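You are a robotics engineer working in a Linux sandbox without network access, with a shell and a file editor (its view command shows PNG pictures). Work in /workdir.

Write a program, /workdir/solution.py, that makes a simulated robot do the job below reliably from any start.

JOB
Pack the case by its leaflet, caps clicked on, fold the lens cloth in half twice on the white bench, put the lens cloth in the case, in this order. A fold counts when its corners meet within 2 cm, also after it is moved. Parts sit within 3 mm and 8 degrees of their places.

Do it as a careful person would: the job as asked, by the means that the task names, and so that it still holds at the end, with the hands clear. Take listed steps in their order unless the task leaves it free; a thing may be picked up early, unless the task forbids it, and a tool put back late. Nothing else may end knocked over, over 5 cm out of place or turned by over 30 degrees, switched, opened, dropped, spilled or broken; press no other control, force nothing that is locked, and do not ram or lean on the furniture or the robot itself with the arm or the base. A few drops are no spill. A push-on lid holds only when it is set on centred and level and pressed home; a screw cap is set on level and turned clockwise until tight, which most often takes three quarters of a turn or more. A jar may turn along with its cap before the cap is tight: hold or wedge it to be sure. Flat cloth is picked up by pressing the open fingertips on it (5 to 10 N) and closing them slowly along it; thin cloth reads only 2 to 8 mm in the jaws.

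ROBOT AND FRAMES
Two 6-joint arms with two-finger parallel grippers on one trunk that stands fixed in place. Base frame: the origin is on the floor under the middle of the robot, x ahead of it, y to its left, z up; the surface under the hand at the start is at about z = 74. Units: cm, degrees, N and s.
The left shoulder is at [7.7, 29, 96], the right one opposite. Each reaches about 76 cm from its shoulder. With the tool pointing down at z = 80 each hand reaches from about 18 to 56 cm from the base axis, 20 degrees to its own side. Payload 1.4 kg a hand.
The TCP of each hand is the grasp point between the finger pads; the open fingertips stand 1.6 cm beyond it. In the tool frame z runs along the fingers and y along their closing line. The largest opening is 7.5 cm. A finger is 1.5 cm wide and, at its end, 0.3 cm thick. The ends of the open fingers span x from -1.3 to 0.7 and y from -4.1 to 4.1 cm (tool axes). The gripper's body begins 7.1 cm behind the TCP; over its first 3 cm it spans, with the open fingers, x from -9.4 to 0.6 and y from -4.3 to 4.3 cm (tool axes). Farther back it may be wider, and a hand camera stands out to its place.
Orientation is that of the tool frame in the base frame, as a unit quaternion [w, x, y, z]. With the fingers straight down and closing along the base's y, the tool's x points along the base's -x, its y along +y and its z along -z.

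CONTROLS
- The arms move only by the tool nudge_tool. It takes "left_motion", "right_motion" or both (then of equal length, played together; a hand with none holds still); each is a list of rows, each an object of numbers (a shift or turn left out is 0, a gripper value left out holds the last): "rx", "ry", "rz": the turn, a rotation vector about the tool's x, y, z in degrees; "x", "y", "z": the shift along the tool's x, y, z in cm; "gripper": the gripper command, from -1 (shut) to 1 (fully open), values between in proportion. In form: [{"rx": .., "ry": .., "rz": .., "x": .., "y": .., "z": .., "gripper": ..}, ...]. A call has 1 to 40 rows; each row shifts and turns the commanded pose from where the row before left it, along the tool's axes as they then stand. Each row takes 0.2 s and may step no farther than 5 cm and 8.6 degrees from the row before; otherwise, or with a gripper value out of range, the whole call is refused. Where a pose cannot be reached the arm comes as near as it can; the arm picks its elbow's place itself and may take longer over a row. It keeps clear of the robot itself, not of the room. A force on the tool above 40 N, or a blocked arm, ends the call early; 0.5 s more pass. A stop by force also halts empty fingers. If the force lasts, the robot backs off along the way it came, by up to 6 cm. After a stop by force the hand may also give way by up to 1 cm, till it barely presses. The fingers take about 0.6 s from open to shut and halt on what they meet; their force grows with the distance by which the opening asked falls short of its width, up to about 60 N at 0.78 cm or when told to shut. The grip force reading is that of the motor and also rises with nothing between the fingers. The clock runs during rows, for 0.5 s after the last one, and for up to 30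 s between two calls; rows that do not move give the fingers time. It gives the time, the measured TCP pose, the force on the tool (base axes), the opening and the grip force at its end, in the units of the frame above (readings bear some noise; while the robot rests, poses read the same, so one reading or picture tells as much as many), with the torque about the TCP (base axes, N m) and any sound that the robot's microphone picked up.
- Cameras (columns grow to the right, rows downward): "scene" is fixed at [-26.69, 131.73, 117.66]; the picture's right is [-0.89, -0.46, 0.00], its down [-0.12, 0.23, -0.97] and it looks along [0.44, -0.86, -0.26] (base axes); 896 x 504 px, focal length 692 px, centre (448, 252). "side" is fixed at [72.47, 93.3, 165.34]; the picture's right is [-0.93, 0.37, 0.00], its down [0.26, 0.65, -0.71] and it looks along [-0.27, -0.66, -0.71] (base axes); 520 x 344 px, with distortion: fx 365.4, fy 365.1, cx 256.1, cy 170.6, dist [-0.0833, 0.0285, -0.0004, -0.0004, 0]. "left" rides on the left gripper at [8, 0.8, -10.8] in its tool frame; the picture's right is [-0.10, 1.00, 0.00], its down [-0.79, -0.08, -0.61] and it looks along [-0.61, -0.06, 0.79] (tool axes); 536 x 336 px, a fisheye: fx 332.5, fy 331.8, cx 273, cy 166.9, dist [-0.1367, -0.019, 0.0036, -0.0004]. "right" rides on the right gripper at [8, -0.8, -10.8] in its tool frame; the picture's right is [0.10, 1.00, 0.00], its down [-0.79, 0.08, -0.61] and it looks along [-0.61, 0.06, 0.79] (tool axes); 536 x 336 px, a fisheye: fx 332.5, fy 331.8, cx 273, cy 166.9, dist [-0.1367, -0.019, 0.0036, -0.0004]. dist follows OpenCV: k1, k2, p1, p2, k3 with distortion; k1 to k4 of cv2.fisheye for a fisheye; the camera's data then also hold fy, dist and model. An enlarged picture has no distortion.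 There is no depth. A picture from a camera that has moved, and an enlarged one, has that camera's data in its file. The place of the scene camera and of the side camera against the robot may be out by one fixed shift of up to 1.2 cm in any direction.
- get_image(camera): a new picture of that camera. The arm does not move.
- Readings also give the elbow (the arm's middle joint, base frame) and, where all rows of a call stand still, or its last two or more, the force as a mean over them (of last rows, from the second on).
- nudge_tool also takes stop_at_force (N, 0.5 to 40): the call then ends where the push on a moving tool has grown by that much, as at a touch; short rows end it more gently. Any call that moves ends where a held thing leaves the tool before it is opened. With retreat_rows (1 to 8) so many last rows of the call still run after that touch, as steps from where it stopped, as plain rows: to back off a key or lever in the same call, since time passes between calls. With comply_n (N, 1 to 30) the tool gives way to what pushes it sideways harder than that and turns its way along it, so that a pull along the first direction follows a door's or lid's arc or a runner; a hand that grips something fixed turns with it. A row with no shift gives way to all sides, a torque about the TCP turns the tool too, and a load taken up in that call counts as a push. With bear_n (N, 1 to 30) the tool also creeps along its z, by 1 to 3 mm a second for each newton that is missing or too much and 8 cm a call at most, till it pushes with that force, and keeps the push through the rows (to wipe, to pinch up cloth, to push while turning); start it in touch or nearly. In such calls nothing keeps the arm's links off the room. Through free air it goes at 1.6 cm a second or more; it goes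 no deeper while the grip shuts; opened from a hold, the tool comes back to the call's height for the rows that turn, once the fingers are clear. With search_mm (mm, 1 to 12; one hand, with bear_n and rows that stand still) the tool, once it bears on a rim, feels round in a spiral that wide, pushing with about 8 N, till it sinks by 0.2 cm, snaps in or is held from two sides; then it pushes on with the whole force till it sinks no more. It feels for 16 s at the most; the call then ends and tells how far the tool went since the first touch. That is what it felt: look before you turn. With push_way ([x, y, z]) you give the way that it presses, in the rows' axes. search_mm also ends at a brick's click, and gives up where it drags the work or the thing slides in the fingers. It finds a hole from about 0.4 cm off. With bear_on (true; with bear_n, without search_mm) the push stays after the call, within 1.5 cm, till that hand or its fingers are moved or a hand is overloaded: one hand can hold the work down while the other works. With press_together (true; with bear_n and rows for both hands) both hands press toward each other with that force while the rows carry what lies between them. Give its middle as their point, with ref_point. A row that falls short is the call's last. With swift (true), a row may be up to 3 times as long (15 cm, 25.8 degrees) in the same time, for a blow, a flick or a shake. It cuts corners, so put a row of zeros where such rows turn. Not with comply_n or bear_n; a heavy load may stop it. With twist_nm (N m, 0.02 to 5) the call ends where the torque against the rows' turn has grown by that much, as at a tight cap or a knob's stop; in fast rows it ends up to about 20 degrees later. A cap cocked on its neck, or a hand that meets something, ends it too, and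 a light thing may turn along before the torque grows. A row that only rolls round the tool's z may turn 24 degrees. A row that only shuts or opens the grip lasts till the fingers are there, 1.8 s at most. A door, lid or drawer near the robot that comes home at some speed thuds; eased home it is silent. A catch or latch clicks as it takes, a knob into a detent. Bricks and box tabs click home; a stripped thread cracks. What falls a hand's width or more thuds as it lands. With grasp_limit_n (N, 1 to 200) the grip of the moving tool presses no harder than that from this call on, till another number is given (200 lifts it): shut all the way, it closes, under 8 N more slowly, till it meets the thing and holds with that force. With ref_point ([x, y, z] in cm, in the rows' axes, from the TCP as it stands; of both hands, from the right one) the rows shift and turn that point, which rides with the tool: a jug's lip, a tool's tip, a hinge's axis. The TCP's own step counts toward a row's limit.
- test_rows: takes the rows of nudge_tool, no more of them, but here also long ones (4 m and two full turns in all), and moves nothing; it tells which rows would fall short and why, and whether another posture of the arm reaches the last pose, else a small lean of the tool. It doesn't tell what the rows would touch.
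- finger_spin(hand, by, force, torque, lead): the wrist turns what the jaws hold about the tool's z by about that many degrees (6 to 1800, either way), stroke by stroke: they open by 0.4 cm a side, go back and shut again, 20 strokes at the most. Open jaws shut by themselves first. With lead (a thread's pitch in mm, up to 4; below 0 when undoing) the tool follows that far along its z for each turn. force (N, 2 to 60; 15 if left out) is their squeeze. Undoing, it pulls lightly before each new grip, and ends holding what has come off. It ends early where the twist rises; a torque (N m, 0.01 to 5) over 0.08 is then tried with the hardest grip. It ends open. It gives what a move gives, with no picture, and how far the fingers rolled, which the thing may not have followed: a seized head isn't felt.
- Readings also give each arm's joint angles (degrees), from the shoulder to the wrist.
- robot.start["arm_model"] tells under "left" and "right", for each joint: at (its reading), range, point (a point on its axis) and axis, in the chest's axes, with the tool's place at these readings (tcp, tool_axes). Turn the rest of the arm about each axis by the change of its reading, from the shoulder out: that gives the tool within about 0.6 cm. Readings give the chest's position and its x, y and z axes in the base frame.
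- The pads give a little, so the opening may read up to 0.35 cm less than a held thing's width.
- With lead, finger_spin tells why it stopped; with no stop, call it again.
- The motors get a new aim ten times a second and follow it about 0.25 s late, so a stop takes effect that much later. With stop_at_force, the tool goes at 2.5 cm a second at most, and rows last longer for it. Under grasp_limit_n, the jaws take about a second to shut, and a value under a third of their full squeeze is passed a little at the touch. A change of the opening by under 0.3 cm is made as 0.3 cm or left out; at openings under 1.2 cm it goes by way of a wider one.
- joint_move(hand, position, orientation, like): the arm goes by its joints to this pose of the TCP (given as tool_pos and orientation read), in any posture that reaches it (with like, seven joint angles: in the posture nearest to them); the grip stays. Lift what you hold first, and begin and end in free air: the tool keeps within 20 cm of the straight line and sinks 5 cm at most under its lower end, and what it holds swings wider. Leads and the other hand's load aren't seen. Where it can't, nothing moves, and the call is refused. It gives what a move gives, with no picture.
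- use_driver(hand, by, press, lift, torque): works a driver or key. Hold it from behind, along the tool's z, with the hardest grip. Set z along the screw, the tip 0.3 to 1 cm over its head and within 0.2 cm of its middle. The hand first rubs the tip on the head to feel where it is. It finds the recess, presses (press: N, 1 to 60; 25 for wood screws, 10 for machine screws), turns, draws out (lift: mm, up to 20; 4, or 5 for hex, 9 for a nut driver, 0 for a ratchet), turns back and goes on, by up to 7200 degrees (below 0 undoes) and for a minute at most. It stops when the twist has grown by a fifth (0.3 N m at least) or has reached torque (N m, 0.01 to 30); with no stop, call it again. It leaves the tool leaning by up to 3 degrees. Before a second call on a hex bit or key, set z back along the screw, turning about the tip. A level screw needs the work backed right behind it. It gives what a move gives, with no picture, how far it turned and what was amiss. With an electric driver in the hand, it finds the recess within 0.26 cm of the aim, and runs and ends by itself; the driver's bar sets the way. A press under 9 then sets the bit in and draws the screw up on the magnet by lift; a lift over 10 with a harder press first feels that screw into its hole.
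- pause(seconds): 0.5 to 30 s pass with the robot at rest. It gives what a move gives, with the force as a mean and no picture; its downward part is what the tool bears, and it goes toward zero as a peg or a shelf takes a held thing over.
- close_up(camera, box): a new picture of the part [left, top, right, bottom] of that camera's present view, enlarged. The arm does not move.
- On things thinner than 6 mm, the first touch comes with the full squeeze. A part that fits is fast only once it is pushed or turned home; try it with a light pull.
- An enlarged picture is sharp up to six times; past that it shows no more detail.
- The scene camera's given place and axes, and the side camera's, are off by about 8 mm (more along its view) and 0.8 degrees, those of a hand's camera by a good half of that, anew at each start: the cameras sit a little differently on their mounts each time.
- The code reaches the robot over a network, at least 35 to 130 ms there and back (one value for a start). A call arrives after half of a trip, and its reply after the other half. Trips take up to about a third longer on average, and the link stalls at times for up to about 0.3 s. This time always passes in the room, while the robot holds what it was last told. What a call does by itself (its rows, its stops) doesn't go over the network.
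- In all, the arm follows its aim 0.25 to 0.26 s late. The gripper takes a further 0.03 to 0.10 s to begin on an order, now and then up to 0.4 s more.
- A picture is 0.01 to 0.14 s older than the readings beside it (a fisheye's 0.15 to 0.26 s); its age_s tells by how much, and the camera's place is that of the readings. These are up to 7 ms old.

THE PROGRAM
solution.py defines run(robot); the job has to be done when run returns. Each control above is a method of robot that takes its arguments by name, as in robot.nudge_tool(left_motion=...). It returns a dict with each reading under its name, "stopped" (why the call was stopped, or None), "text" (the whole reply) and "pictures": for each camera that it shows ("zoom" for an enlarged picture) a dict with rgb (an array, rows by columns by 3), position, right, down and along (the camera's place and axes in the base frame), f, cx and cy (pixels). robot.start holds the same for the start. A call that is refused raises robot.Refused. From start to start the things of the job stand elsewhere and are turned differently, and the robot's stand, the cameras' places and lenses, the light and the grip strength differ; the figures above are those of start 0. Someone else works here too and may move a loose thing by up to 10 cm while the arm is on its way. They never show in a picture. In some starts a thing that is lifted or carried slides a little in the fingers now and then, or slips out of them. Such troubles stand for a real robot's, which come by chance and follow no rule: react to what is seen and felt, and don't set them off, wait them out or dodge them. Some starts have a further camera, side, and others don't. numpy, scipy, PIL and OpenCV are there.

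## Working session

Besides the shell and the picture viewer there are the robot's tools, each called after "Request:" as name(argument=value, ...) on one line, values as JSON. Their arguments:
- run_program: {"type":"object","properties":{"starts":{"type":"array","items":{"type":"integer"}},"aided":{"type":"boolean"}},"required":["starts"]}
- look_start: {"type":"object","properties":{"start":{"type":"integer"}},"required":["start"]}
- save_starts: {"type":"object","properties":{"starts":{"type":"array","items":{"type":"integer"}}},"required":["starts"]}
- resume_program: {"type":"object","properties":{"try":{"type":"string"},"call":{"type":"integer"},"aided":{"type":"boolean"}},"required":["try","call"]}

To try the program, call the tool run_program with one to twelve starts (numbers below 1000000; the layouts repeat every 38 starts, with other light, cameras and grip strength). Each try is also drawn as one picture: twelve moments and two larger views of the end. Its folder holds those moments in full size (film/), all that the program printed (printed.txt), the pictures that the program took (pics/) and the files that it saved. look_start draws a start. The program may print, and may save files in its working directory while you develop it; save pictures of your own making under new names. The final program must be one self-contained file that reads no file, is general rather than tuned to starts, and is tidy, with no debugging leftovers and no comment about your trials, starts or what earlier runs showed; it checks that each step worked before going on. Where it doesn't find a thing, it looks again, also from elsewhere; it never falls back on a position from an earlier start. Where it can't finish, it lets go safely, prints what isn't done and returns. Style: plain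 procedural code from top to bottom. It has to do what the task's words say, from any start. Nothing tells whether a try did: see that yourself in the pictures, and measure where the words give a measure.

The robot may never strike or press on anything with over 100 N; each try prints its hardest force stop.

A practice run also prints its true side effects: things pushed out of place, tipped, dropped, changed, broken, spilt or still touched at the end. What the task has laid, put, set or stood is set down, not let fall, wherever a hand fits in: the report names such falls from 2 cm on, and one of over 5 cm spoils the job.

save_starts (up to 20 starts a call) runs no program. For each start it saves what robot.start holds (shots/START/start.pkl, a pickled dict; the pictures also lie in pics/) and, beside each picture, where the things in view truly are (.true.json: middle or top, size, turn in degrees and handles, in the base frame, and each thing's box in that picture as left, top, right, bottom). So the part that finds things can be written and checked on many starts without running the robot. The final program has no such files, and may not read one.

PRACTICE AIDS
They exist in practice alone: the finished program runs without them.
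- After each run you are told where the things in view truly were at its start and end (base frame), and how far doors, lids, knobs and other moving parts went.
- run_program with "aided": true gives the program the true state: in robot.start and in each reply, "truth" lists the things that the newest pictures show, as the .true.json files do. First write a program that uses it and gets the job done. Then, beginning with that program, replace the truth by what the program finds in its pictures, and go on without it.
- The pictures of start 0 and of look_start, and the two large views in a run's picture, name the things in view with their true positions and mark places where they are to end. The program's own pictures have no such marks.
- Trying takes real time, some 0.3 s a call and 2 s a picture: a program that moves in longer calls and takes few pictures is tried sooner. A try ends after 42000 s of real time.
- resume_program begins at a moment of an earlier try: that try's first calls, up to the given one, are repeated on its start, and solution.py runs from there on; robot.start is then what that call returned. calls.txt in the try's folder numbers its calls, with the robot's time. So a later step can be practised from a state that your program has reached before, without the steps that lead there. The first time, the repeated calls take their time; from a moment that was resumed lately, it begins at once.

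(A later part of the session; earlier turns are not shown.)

```bash
cd /workdir/dev; cat p2.py p4.py
```

```text
# ---------------------------------------------------------------- pictures

def make_view(hand, picture):
    """A hand camera's picture in bench-white units, with its optics and the arms' state."""
    rgb, fisheye = picture['rgb'].astype(np.float32), picture.get('model') == 'fisheye'
    top = rgb.max(2)
    pale = (rgb.min(2) > .6 * top) & (top > 40)
    if fisheye and pale.any():
        W['whites'][hand].append(np.median(rgb[pale & (top >= np.percentile(top[pale], 60))], 0))
    white = np.median(W['whites'][hand] or [np.full(3, 160)], 0)
    axes = Rotation.from_matrix(np.array([picture['right'], picture['down'], picture['along']]).T).as_matrix()
    view = {'hand': hand, 'image': rgb / np.float32(white), 'white': white, 'q': read_joints(hand),
            'steer': steering(hand, read_joints(hand)), 'opening': opening(hand),
            'other hand': (tool_now(OTHER[hand]), opening(OTHER[hand])),
            'given': inv(read_pose(hand)) @ pose(axes, picture['position']),
            'f': np.array([picture['f'], picture.get('fy', picture['f'])]),
            'centre': np.array([picture['cx'], picture['cy']]), 'dist': picture['dist'] if fisheye else None}
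    place_view(view)
    return view


def place_view(view):
    """Sets the view's tool and camera pose by the present calibration."""
    view['tool'] = forward(view['hand'], view['q'] + joint_error(view['hand'], view['steer']))
    view['camera'] = view['tool'] @ W['mount'][view['hand']] @ view['given']


def lens(view, angle):
    if view['dist'] is None:
        return np.tan(np.minimum(angle, 1.45))
    k, t = view['dist'], np.minimum(angle, 1.2)
    t2 = t * t
    return t * (1 + t2 * (k[0] + t2 * (k[1] + t2 * (k[2] + t2 * k[3]))))


def project(view, points):
    v = apply(inv(view['camera']), points)
    r = np.hypot(v[..., 0], v[..., 1]) + 1e-9
    return view['centre'] + view['f'] * v[..., :2] * (lens(view, np.arctan2(r, v[..., 2])) / r)[..., None]


def rays(view, pixels):
    n = (pixels - view['centre']) / view['f']
    table = np.linspace(0, 1.2, 600)
    angle = np.interp(norm(n), lens(view, table), table)[..., None]
    return np.concatenate([unit(n) * np.sin(angle), np.cos(angle)], -1) @ view['camera'][:3, :3].T


def in_picture(view, pixels):
    h, w = view['image'].shape[:2]
    ok = (pixels[..., 0] > 3) & (pixels[..., 0] < w - 4) & (pixels[..., 1] > 3) & (pixels[..., 1] < h - 4)
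    return ok if view['dist'] is None else ok & (norm((pixels - view['centre']) / view['f']) < .83)


def sample(image, pixels):
    """The image's values at an array of pixels of any shape."""
    flat = pixels.reshape(-1, 2).astype(np.float32)
    grid = np.pad(flat, ((0, 1024 - len(flat) % 1024), (0, 0))).reshape(-1, 1024, 2)
    values = cv2.remap(image, grid[..., 0], grid[..., 1], cv2.INTER_LINEAR, borderMode=cv2.BORDER_REPLICATE)
    return values.reshape((-1,) + image.shape[2:])[:len(flat)].reshape(pixels.shape[:-1] + image.shape[2:])


def likeness(seen, colour, spread=.09):
    """How well seen colours match a colour, from 0 to 1, allowing for shade."""
    colour = np.asarray(colour, np.float32)
    shade = np.clip((seen * colour).sum(-1) / (colour * colour).sum(-1), .5, 1.25)[..., None]
    return np.exp(-.5 * ((seen / shade - colour) ** 2).sum(-1) / spread ** 2 / 2)


# ---------------------------------------------------------------- what the cameras should see

def hit_convex(origin, directions, planes):
    """Distance along each ray to a convex body given by its planes (normal, offset)."""
    slope = directions @ planes[:, :3].T
    t = -(planes[:, :3] @ origin + planes[:, 3]) / np.where(abs(slope) < 1e-9, 1e-9, slope)
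    enter, leave = np.where(slope < 0, t, 0).max(-1), np.where(slope >= 0, t, np.inf).min(-1)
    return np.where(enter < leave, enter, np.inf)


def box_planes(low, high):
    return np.c_[np.vstack([np.eye(3), -np.eye(3)]), np.r_[-np.array(high), low]]


def hit_case(origin, directions):
    """Distance to the case and the colour there, for rays in the case's frame."""
    t = hit_convex(origin, directions, box_planes([*-CASE_HALF, 0], [*CASE_HALF, CASE_RIM]))
    rim, divider, top, floor = (origin[:2] + directions[:, :2] * (z - origin[2]) / (directions[:, 2:] - 1e-9)
                                for z in (CASE_RIM, DIVIDER, FOAM_TOP, CASE_FLOOR))
    foam = ((abs(rim) < FOAM_MIDDLE + FOAM_HALF).all(1) & (divider[:, 1] > FOAM_MIDDLE[1] - FOAM_HALF[1])
            & (abs(top - FOAM_MIDDLE) < FOAM_HALF).all(1))
    colour = np.where(foam[:, None], COLOUR['foam'], COLOUR['blue'])
    level = np.where(foam, FOAM_TOP, np.nan)
    for x, y, r in POCKET.values():
        inside = foam & (norm(top - [x, y]) < r)
        colour[inside & (norm(floor - [x, y]) < r)] = COLOUR['blue']
        level[inside] = CASE_FLOOR
    return np.where(np.isnan(level), t, (level - origin[2]) / (directions[:, 2] - 1e-9)), colour


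def bands(name):
    """Each band of a round part as the line a * radius + b * height = c, with (a, b) pointing out."""
    step = unit(np.diff(SHAPE[name], axis=0))
    a, b = step[:, 0], -step[:, 1]
    return a, b, a * SHAPE[name][:-1, 1] + b * SHAPE[name][:-1, 0]


def band_colours(name):
    return np.array([COLOUR[p[2]] for p in PROFILE[name][1:]]) * (.6 + .4 * np.maximum(bands(name)[1], 0))[:, None]


def hit_part(name, origin, directions):
    """Distance to a round part and the colour there, for rays in the part's frame."""
    (a, b, c), shape = bands(name), SHAPE[name]
    A, B, C = (directions[:, :2] ** 2).sum(1)[:, None], directions[:, :2] @ origin[:2, None], origin[:2] @ origin[:2]
    u, v = c - b * origin[2], -b * directions[:, 2:]
    square = a * a * (B * B - A * C) - 2 * B * u * v + A * u * u + C * v * v
    t = (u * v - a * a * B - a * np.sqrt(abs(square))) / (a * a * A - v * v + 1e-15)
    at = np.stack([origin[2] + t * directions[:, 2:], np.sqrt(abs(A * t * t + 2 * B * t + C))], -1) - shape[:-1]
    step = np.diff(shape, axis=0)
    along = (at * step).sum(-1) / (step * step).sum(-1)
    on = (square >= 0) & (t > 0) & (along >= 0) & (along <= 1) & (abs(at[..., 1] * a + at[..., 0] * b) < 1e-3)
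    t = np.where(on, t, np.inf)
    return t.min(1), band_colours(name)[t.argmin(1)]


@functools.lru_cache()
def hand_hulls(width):
    """The planes of the two fingers, the palm and the wrist, all taken a little larger than they are."""
    fingers = [ConvexHull([[x, s * (width / 2 + y), z] for z, xs, ys in ((1.8, (.9, -1), (-.1, .5)), (-7.3, (1, -9.6), (-.1, 2.9)))
                           for x in xs for y in ys]).equations for s in (1, -1)]
    return fingers + [box_planes([-9.5, -7, -12], [1, 7, -6]), box_planes([-9, -4.5, -26], [10, 4.5, -10])]


def hidden_by_hands(view, directions, distance=np.inf, both=True):
    """Which rays meet the camera's own hand, or the other one, before the distance."""
    bodies = [(view['tool'], hand_hulls(view['opening'])[:3]), (view['other hand'][0], hand_hulls(view['other hand'][1]))]
    return np.min([hit_convex(apply(inv(T), view['camera'][:3, 3]), directions @ T[:3, :3], planes)
                   for T, hulls in bodies[:1 + both] for planes in hulls], 0) < distance


def expect(view, pixels, scene):
    """For each pixel the index of the thing seen (-1 bench, -2 unknown) and its colour."""
    directions, origin = rays(view, pixels), view['camera'][:3, 3]
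    nearest, index, colour = np.full(len(pixels), np.inf), np.full(len(pixels), -1), np.ones((len(pixels), 3))
    for i, (name, T) in enumerate(scene.items()):
        o, d = apply(inv(T), origin), directions @ T[:3, :3]
        near = np.flatnonzero(norm(np.cross(d, o - [0, 0, 3])) < (20 if name == 'case' else 6.5))
        if len(near):
            t, c = hit_case(o, d[near]) if name == 'case' else hit_part(name, o, d[near])
            closer = t < nearest[near]
            nearest[near[closer]], index[near[closer]], colour[near[closer]] = t[closer], i, c[closer]
    index[hidden_by_hands(view, directions, nearest) | ~in_picture(view, pixels)] = -2
    return index, colour


def line_points(a, b, spacing):
    """Points along a line, each with its direction."""
    a, b = np.array(a, float), np.array(b, float)
    n = max(1, round(norm(b - a) / spacing))
    return np.c_[a + np.outer((np.arange(n) + .5) / n, b - a), np.tile(unit(b - a), (n, 1))]


def ring_points(x, y, z, r, spacing):
    t = np.linspace(0, 2 * np.pi, max(8, round(2 * np.pi * r / spacing)), endpoint=False)
    return np.c_[x + r * np.cos(t), y + r * np.sin(t), z + 0 * t, -np.sin(t), np.cos(t), 0 * t]


def model_edges(name, eye):
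    """Points and directions of all edges that a thing may show to an eye, in the thing's frame."""
    edges = []
    if name == 'case':
        square = np.array([[1, -1], [1, 1], [-1, 1], [-1, -1]])
        outer, inner = CASE_HALF * square, FOAM_MIDDLE + FOAM_HALF * square
        for corners, heights in ((outer, [CASE_RIM] * 4), (outer, [0] * 4), (inner, [FOAM_TOP] * 4),
                                 (inner, [DIVIDER] + [CASE_RIM] * 3)):
            edges += [line_points([*corners[i - 1], z], [*corners[i], z], .5) for i, z in enumerate(heights)]
        edges += [ring_points(x, y, z, r, .3) for x, y, r in POCKET.values() for z in (FOAM_TOP, CASE_FLOOR)]
        return np.vstack(edges)
    shape = SHAPE[name]
    edges += [ring_points(0, 0, z, r, .15) for z, r in shape if r > 0]
    for low, high, a, b, c in zip(shape[:-1], shape[1:], *bands(name)):
        if a * norm(eye[:2]) > abs(c - b * eye[2]):
            for s in (1, -1):
                t = np.arctan2(eye[1], eye[0]) + s * np.arccos((c - b * eye[2]) / (a * norm(eye[:2])))
                edges.append(line_points(*([r * np.cos(t), r * np.sin(t), z] for z, r in (low, high)), .15))
    return np.vstack(edges)


# ---------------------------------------------------------------- fitting things to pictures

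def measure_edges(view, name, scene, reach, frame):
    """Seeks the thing's visible edges within reach (cm) of where they should be.

    Gives each edge point's miss (cm), how that changes as the thing moves with the frame, and whether an edge was seen.
    """
    T, eye = scene[name], view['camera'][:3, 3]
    edges = model_edges(name, apply(inv(T), eye))
    pixels = project(view, apply(T, edges[:, :3]))
    across = unit(project(view, apply(T, edges[:, :3] + .01 * edges[:, 3:])) - pixels)[:, ::-1] * [1, -1]
    scale = view['f'][0] / norm(apply(T, edges[:, :3]) - eye)
    probes = pixels + np.array([-2.5, -.15, .15, 2.5])[:, None, None] * across
    index, colour = expect(view, probes.reshape(-1, 2), scene)
    index, colour = index.reshape(4, -1), colour.reshape(4, -1, 3)
    keep = ((index > -2).all(0) & (index[1:3] == list(scene).index(name)).any(0) & (norm(colour[1] - colour[2]) > .1)
            & (norm(colour[0] - colour[1]) < .15) & (norm(colour[2] - colour[3]) < .15))
    if not keep.any():
        return np.zeros(0), np.zeros((0, 6)), np.zeros(0, bool)
    points, pixels, across, scale = apply(inv(frame) @ T, edges[keep, :3]), pixels[keep], across[keep], scale[keep]
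    before, after = colour[1, keep, None], colour[2, keep, None]
    span = np.clip(reach * np.median(scale), 2.5, 60)
    s = np.arange(-span - 2.5, span + 2.6, .5)
    line, along = pixels[:, None] + s[:, None] * across[:, None], across[:, None, ::-1] * [1, -1]
    strip = cv2.GaussianBlur(sum(sample(view['image'], line + k * along) for k in (-1.2, 0, 1.2)) / 3, (5, 1), 1)
    contrast, slope = after - before, strip[:, 7:-3] - strip[:, 3:-7]
    # Where the two sides differ only by shade or gloss, either may be the brighter one.
    sure = (norm(unit(after) - unit(before)) > .1) | (abs(np.log(norm(after) / norm(before))) > 1)
    rise = np.where(sure, (slope * unit(contrast - .75 * contrast.mean(-1, keepdims=True))).sum(-1), norm(slope))
    merit, s = rise, s[5:-5]
    if span > 5:
        wrong = ((strip[:, :-10] - before) ** 2).sum(-1) + ((strip[:, 10:] - after) ** 2).sum(-1)
        cap = np.where(sure, .4 * norm(contrast), .1)
        merit = (np.minimum(rise, cap) + .05 * rise) * np.exp(-wrong * sure / .4 - .5 * (s / span) ** 2)
    rows, best = np.arange(len(points)), np.clip(merit.argmax(1), 1, len(s) - 2)
    left, peak, right = rise[rows, best - 1], rise[rows, best], rise[rows, best + 1]
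    miss = s[best] + .5 * np.clip(.5 * (left - right) / np.minimum(left - 2 * peak + right, -1e-6), -1, 1)
    change = np.stack([((project(view, apply(frame @ twist(d), points)) - pixels) * across).sum(1) / .01
                       for d in .01 * np.eye(6)], 1)
    scale = np.maximum(scale, 10)
    return miss / scale, change / scale[:, None], peak > .025 + .05 * (norm(contrast) * sure)[:, 0]


def fit(views, name, guess, spread, reaches, riders=()):
    """Moves a thing from the guess, within the spread of its six coordinates, till its edges match the views.

    The riders move along with it.
    Gives the pose, the share of the edge points in sight that match, their number, and the weight matrix of the pose.
    """
    seats = {name: np.eye(4), **{rider: inv(W['scene'][name]) @ W['scene'][rider] for rider in riders}}
    T, prior = guess, np.diag(np.array(spread, float) ** -2)
    for reach in reaches:
        scene = {**W['scene'], **{thing: T @ seat for thing, seat in seats.items()}}
        miss, change, seen = map(np.concatenate, zip(*(measure_edges(view, thing, scene, reach, T)
                                                       for view in views for thing in seats)))
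        noise, drift, step = .02 + .12 * reach, between(guess, T), np.zeros(6)
        for power in (1, 1, 1, 2, 2, 2):
            weight = seen / (1 + ((miss - change @ step) / (2 * noise)) ** 2) ** power / noise ** 2 / 8
            information = change.T @ (change * weight[:, None])
            step = np.linalg.solve(information + prior, change.T @ (weight * miss) - prior @ drift)
        T = T @ twist(step)
    matched = (seen & (abs(miss - change @ step) < .1)).sum()
    return T, matched / max(len(miss), 1), len(miss), information


# ---------------------------------------------------------------- finding things

FINGERTIPS = np.array([[.6, 3.98, 1.5], [.6, -3.98, 1.5]])
ON_BENCH = np.array([1.5, 1.5, .001, .001, .001, .001])     # how far the six coordinates of a standing part may be off
ANY_CASE = np.array([5, 5, 2, 5, 5, 8])
SAME_CASE = np.array([.3, .3, .2, .4, .4, .4])


def look(hand):
    return make_view(hand, W['robot'].get_image(camera=hand)['pictures'][hand])


def close_look(view, middle, radius):
    """An enlarged picture of a ball around the middle, taken from where the view was taken."""
    h, w = view['image'].shape[:2]
    half = min(view['f'][0] * radius / norm(middle - view['camera'][:3, 3]), h / 2 - 1)
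    u, v = np.clip(project(view, middle), half, [w - half, h - half])
    box = [int(u - half), int(v - half), int(u + half), int(v + half)]
    return make_view(view['hand'], W['robot'].close_up(camera=view['hand'], box=box)['pictures']['zoom'])


def usable(view, pixels):
    """Which pixels show the room rather than the hand."""
    if 'free' not in view:
        h, w = view['image'].shape[:2]
        grid = np.mgrid[1:h + 2:3, 1:w + 2:3][::-1].transpose(1, 2, 0).astype(float)
        view['free'] = ~hidden_by_hands(view, rays(view, grid), both=False)
    cell = np.clip(pixels // 3, 0, np.array(view['free'].shape[::-1]) - 1).astype(int)
    return in_picture(view, pixels) & view['free'][cell[..., 1], cell[..., 0]]


def grid_points(xs, ys, z=BENCH):
    x, y = np.meshgrid(xs, ys, indexing='ij')
    return np.stack([x.ravel(), y.ravel(), np.full(x.size, z)], 1)


def search_case(view):
    """The place and turn at which the bay, the foam and the bench around them match best."""
    bay = grid_points(np.linspace(-8, 8, 4), np.linspace(-14, 1, 4), CASE_FLOOR)
    foam = grid_points([-8.7, -3.1, 3.1, 8.5], [4.3, 9.6, 15], FOAM_TOP)
    around = np.array([[x, y, 0] for x in (-12, 0, 12) for y in (-19, -7, 7, 19) if x or abs(y) > 9])
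    colours = np.array([COLOUR['blue']] * len(bay) + [COLOUR['foam']] * len(foam) + [(1, 1, 1)] * len(around))
    places, best = grid_points(np.arange(32, 82, 1.2), np.arange(-55, 35, 1.2)), []
    for yaw in range(-30, 31, 10):
        pixels = project(view, places[:, None] + np.vstack([bay, foam, around]) @ rot([0, 0, yaw]).T)
        score = ((likeness(sample(view['image'], pixels), colours) - .4) * usable(view, pixels)).sum(1)
        best.append((score.max() - abs(yaw) / 20, pose(rot([0, 0, yaw]), places[score.argmax()])))
    return max(best, key=lambda entry: entry[0])[1]


def see_case(view):
    """The case as this view shows it, with the weight matrix of that pose; None if it is not seen well."""
    for attempt in range(2):
        if attempt or 'case' in W['scene']:
            guess = search_case(view) if attempt else W['scene']['case']
            T, share, count, information = fit([view], 'case', guess, ANY_CASE, (3, 3, 2, 1, .5, .3, .15, .15))
            if share > .55 and share * count > 90:
                return T, information
    return None


def align(views, held=()):
    """Takes out what is left of the arm's error in views from one pose, by the case and what is in it; tells whether that worked.

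    What the hand holds moves along with it.
    """
    def correct(change):
        for view in views:
            view['tool'], view['camera'] = change @ view['tool'], change @ view['camera']
        for name in held:
            W['scene'][name] = change @ W['scene'][name]

    case, best = W['scene']['case'], (.4, views[0]['tool'])
    packed = [name for name in SHAPE if seated(name) and name not in held]
    for wide in ((1, .6), (3, 2, 1.2, .6)):
        first = views[0]['tool']
        for reaches in (wide, (.4, .2, .15)):
            T, share, count, _ = fit(views, 'case', case, SAME_CASE, reaches, packed)
            correct(case @ inv(T))
        if share > best[0] and count > 60:
            best = share, views[0]['tool']
        correct(first @ inv(views[0]['tool']))
        if best[0] > .5:
            break
    correct(best[1] @ inv(first))
    return best[0] > .4


def see_fingertips(views):
    """Pixels of the two open fingertips: the ends of what stays dark in all of a hand's views."""
    bright = cv2.GaussianBlur(np.max([np.minimum(v['image'].max(2), .8) for v in views], 0), (0, 0), .6)
    dark = cv2.resize(bright, None, fx=4, fy=4, interpolation=cv2.INTER_CUBIC) < .55
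    labels = cv2.connectedComponents(dark.astype(np.uint8))[1]
    tips = []
    for tip in FINGERTIPS:
        u, v = (4 * project(views[0], apply(views[0]['tool'], tip + [0, tip[1] / 5, -3.5]))).astype(int)
        left = max(u - 200, 0)
        near = labels[v - 40:v + 40, left:u + 200]
        rows, columns = np.nonzero(labels[:, left:u + 200] == np.bincount(near[near > 0], minlength=1).argmax())
        tips.append([(left + columns[rows < rows.min() + 6].mean() + .5) / 4 - .5, rows.min() / 4 - .5])
    return np.array(tips)


def calibrate(sightings, tips):
    """Finds the joints' errors, the cameras' mounts and the case's place that best explain the sightings."""
    prior = np.r_[np.tile([.5, .8, 1, 4, 2.5, 2.5, 2, 1.2, .8, .6, .4, .6, .4, .4, .4], 2), 50, 50, 30]
    roots = [np.linalg.cholesky(np.linalg.inv(np.linalg.inv(information + 1e-6 * np.eye(6))
                                              + np.diag([.08] * 3 + [.2] * 3) ** 2)).T for _, _, information in sightings]
    first, home = W['scene']['case'], joints_for('left', tool([32, 13, 96]))

    def misfits(x):
        groups = []
        for hand, part in zip(SIDE, x[:30].reshape(2, 15)):
            W['offset'][hand], W['drift'][hand], W['mount'][hand] = part[:6], part[6:9], twist(part[9:])
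            near_home = forward(hand, home + part[:6])[:3, 3] + part[6:9] - forward(hand, home)[:3, 3]
            groups.append(np.r_[near_home / .6, 0, 0, 0])
        W['scene']['case'] = first @ twist(np.r_[x[30:32], 0, 0, 0, x[32]])
        for (view, seen, _), root in zip(sightings, roots):
            place_view(view)
            groups.append(root @ between(seen, inv(view['camera']) @ W['scene']['case']))
        for view, pixels in tips:
            place_view(view)
            groups.append(np.r_[(project(view, apply(view['tool'], FINGERTIPS)) - pixels).ravel() / 1.5, 0, 0])
        return np.array(groups)

    x = np.zeros(33)
    for turn in range(7 if tips else 3):
        r = misfits(x)
        J = np.stack([(misfits(x + d) - r) / .01 for d in .01 * np.eye(33)], -1).reshape(-1, 33)
        weight = np.repeat(1 / (1 + (turn > 1) * (r * r).sum(1) / 25), 6)
        x = x - np.linalg.solve(J.T @ (J * weight[:, None]) + np.diag(prior ** -2), J.T @ (weight * r.ravel()) + x / prior ** 2)
    return norm(misfits(x))


def part_score(view, name, places, axis):
    """How much the view looks like the part with its foot at each place, and how much of it is in sight there."""
    shape, (a, b, _), colours = SHAPE[name], bands(name), band_colours(name)
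    eye = view['camera'][:3, 3] - places - axis * height_of(name) / 2
    up, aside = unit(eye) @ axis[:, None], unit(np.cross(axis, eye))
    out, toward = np.sqrt(abs(1 - up * up)), np.cross(aside, axis)

    def spots(z, r, angle):
        return (places[:, None] + (r * np.cos(angle))[..., None] * toward[:, None]
                + (r * np.sin(angle))[..., None] * aside[:, None] + z[..., None] * axis)

    z, r = (shape[1:] + shape[:-1]).T / 2
    area = norm(np.diff(shape, axis=0)) * r
    band = np.repeat(np.flatnonzero((area > .06 * area.sum()) & (a > -.5)), 3)
    angle = np.resize([-1, 0, 1], len(band)) * np.where(a[band] > .5, .8, 2.1)
    pixels = project(view, spots(z[band], r[band], angle))
    weight = area[band] * np.maximum(a[band] * np.cos(angle) * out + b[band] * up, 0) * np.where(a[band] > .5, 1, 1.8)
    free = weight * usable(view, pixels)
    inside = (likeness(sample(view['image'], pixels), colours[band]) * free).sum(1) / (free.sum(1) + 1e-6)

    angle = np.arange(12) * np.pi / 6 + np.pi / 12
    rise, wide = -np.cos(angle) * out, np.hypot(np.cos(angle) * up, np.sin(angle))
    outer = (rise[..., None] * shape[:, 0] + wide[..., None] * shape[:, 1]).argmax(-1)
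    rim = spots(shape[outer, 0], shape[outer, 1], np.arctan2(np.sin(angle), np.cos(angle) * up))
    normal = spots(rise, wide, np.arctan2(np.sin(angle), np.cos(angle) * up)) - places[:, None]
    pixels = project(view, rim + np.array([-.3, .3])[:, None, None, None] * normal)
    step = np.minimum(norm(np.diff(sample(view['image'], pixels), axis=0)[0]) / .25, 1)
    seen = usable(view, pixels).all(0)
    outline = (step * seen).sum(1) / (seen.sum(1) + 1e-6)
    return inside * outline, free.sum(1) / weight.sum(1) * seen.mean(1) * np.minimum(1, 35 / norm(eye)) ** 2


def combined_score(views, name, places, axis=np.array([0, 0, 1])):
    total, sight = np.zeros(len(places)), np.zeros(len(places))
    for view in views:
        near = usable(view, project(view, places + 1.5 * axis)) & (norm(places - view['camera'][:3, 3]) < 55)
        if near.any():
            score, share = part_score(view, name, places[near], axis)
            total[near] += score * share
            sight[near] += share
    return total / (sight + .1)


def ground_places(step=.4):
    """Points of the bench and of the case on which a loose part could rest."""
    places = grid_points(np.arange(-32, 16, step), np.arange(-41, 55, step), 0)
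    inside = (abs(places[:, :2]) < CASE_HALF).all(1)
    places[inside, 2] = np.where(places[inside, 1] < FOAM_MIDDLE[1] - FOAM_HALF[1], CASE_FLOOR, FOAM_TOP)
    places = apply(W['scene']['case'], places)
    return places[places[:, 0] > 15]


def vacant(places, radius):
    """Which of the places have no known part within the radius."""
    return np.all([norm(places[:, :2] - T[:2, 3]) > SHAPE[name][0, 1] + radius - .3
                   for name, T in W['scene'].items() if name in SHAPE] + [np.ones(len(places))], 0)


def find_parts(views):
    """Puts the parts into the scene that the views show standing on the bench, the plainest first."""
    places = ground_places()
    places = places[floor_under(places, 1) == BENCH]
    scores = {name: combined_score(views, name, places) for name in SHAPE}
    while scores:
        scores = {name: score * vacant(places, SHAPE[name][0, 1]) for name, score in scores.items()}
        name = max(scores, key=lambda n: scores[n].max())
        score = scores.pop(name)
        if score.max() > .3:
            W['scene'][name] = fit(views, name, shift(*places[score.argmax()]), ON_BENCH, (.5, .3, .15))[0]


def see_part(views, name, guesses, spread, least=.5):
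    """The part's pose near the first guess, unless a later one fits clearly better; None if none fits."""
    found = None
    for k, guess in enumerate(guesses[:1] + guesses):
        T, share, count, _ = fit(views, name, guess, np.array(spread) / (1 if k else 4), (.8, .5, .3, .15, .1))
        if share > least and count > 30:
            found, least = T, share + .08
        if least > .75:
            break
    return found


def search_part(views, name, places):
    """The pose of a part that the views show standing or lying at one of the places, or None."""
    radius, height = SHAPE[name][:, 1].max(), height_of(name)
    places, options = places[vacant(places, SHAPE[name][0, 1])], []
    for yaw, tilt in [(0, 0)] + [(yaw, 90) for yaw in range(0, 360, 15)]:
        R = rot([0, 0, yaw]) @ rot([0, tilt, 0])
        feet = places[::3] + [0, 0, radius] - height / 2 * R[:, 2] if tilt else places
        score = combined_score(views, name, feet, R[:, 2])
        spread = [.3, .6, .6, 10, 5, .001] if tilt else ON_BENCH + [0, 0, .2, 0, 0, 0]
        options.append((score.max() - .3 * (tilt > 0), pose(R, feet[score.argmax()]), spread))
    best, found = .95, None
    for score, guess, spread in sorted(options, key=lambda option: -option[0])[:4]:
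        T, share, count, _ = fit(views, name, guess, spread, (.8, .5, .3, .15, .1))
        note(('search', name, score, share, count, T))
        if score > .15 and share > .35 and count > 60 and score + share > best:
            best, found = score + share, T
    return found


def best_view(hands, targets, need):
    """The hand and pose that show most of what is still needed at the target points, and what they show of each."""
    best, middle = (0, None, None, None), np.average(targets, axis=0, weights=need + 1e-6)
    spots = [np.r_[middle[:2] + (x, y), z] for x in (-20, -10, 0, 10) for y in range(-30, 31, 10) for z in (92, 100)]
    poses = np.array([tool(p, yaw, pitch) for p in spots for yaw in range(-90, 91, 30) for pitch in (-35, -20, -5, 10)])
    for hand in hands:
        view = W['open view'][hand]
        fine = poses[(joint_room(hand, poses) > 4) & (poses[:, 1, 3] * SIDE[hand] > -22)]
        cloud = placed_points(fine, hand_points(FULL_OPEN)[::3])
        fine = fine[(cloud[..., 2] > floor_under(cloud, 3) + 3).all(1)]
        if len(fine):
            local = np.einsum('nji,nkj->nki', fine[:, :3, :3], targets - fine[:, None, :3, 3])
            sight = (fine @ inv(view['tool']) @ view['camera'])[:, None, :3, 3] - targets
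            worth = (usable(view, project(view, apply(view['tool'], local))) * np.minimum(1, 33 / norm(sight)) ** 2
                     * np.minimum(1, unit(sight)[..., 2] / .75) ** 2)
            i = (worth @ need).argmax()
            best = max(best, (worth[i] @ need, hand, fine[i], worth[i]), key=lambda entry: entry[0])
    if best[1] is None:
        raise Trouble('no hand can look at the place')
    return best[1:]


def use(hand):
    """Gets the other hand out of the way."""
    if W['active'] not in (None, hand):
        park(W['active'])
    W['active'] = hand


def survey():
    """Looks over the bench, calibrates both arms on the case and finds the parts."""
    sightings, views = [], []

    def sight(hand, T):
        travel(hand, T, FULL_OPEN)
        view = W['open view'][hand] = look(hand)
        views.append(view)
        seen = see_case(view)
        if seen:
            W['scene'].setdefault('case', pose(rot([0, 0, np.degrees(seen[0][1, 0])]), [*seen[0][:2, 3], BENCH]))
            sightings.append((view, inv(view['camera']) @ seen[0], seen[1]))
            calibrate(sightings, [])
        return seen

    for hand in SIDE:
        anchor(hand, tool([28, 20 * SIDE[hand], 101]))
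    park('left')
    for hand in ('right', 'left'):
        use(hand)
        s = SIDE[hand]
        for y, yaw in ((-22, 0), (-5, 30), (-38, -10)):
            if 'case' not in W['scene']:
                sight(hand, tool([31, y, 97], yaw, 3))
        if 'case' not in W['scene']:
            raise Trouble('the case is not in sight')
        case = W['scene']['case']
        for x, y, yaw, pitch in (((-18, -8, 15, 12), (-11, 9, 45, 20), (-10, 9, -20, 20), (-15, 6, 20, 33)) if s < 0 else
                                 ((-20, 22, -30, 12), (-12, 15, -70, 20), (-12, 15, -5, 20), (-15, 15, -30, 33))):
            for T in (case @ tool([x - back, y, 14.5], yaw, pitch) for back in (0, 4, 8)):
                if joint_room(hand, T) > 3 and route(hand, tool_now(hand), T, FULL_OPEN):
                    sight(hand, T)
                    break
        targets = apply(case, grid_points(np.arange(-31, 9, 3), np.arange(-40, 41, 4), 2))
        targets = targets[(abs(apply(inv(case), targets)[:, :2]) > CASE_HALF).any(1)]
        need = np.where(s * (targets[:, 1] - case[1, 3]) > -10, 1.0, .2)
        for _ in range(3):
            _, T, worth = best_view([hand], targets, need)
            sight(hand, T)
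            need = need * (1 - .8 * worth)
    calibrate(sightings, [(W['open view'][h], see_fingertips([v for v in views if v['hand'] == h])) for h in SIDE])
    for view in views:
        place_view(view)
        align([view])
    find_parts(views)
    return views
```

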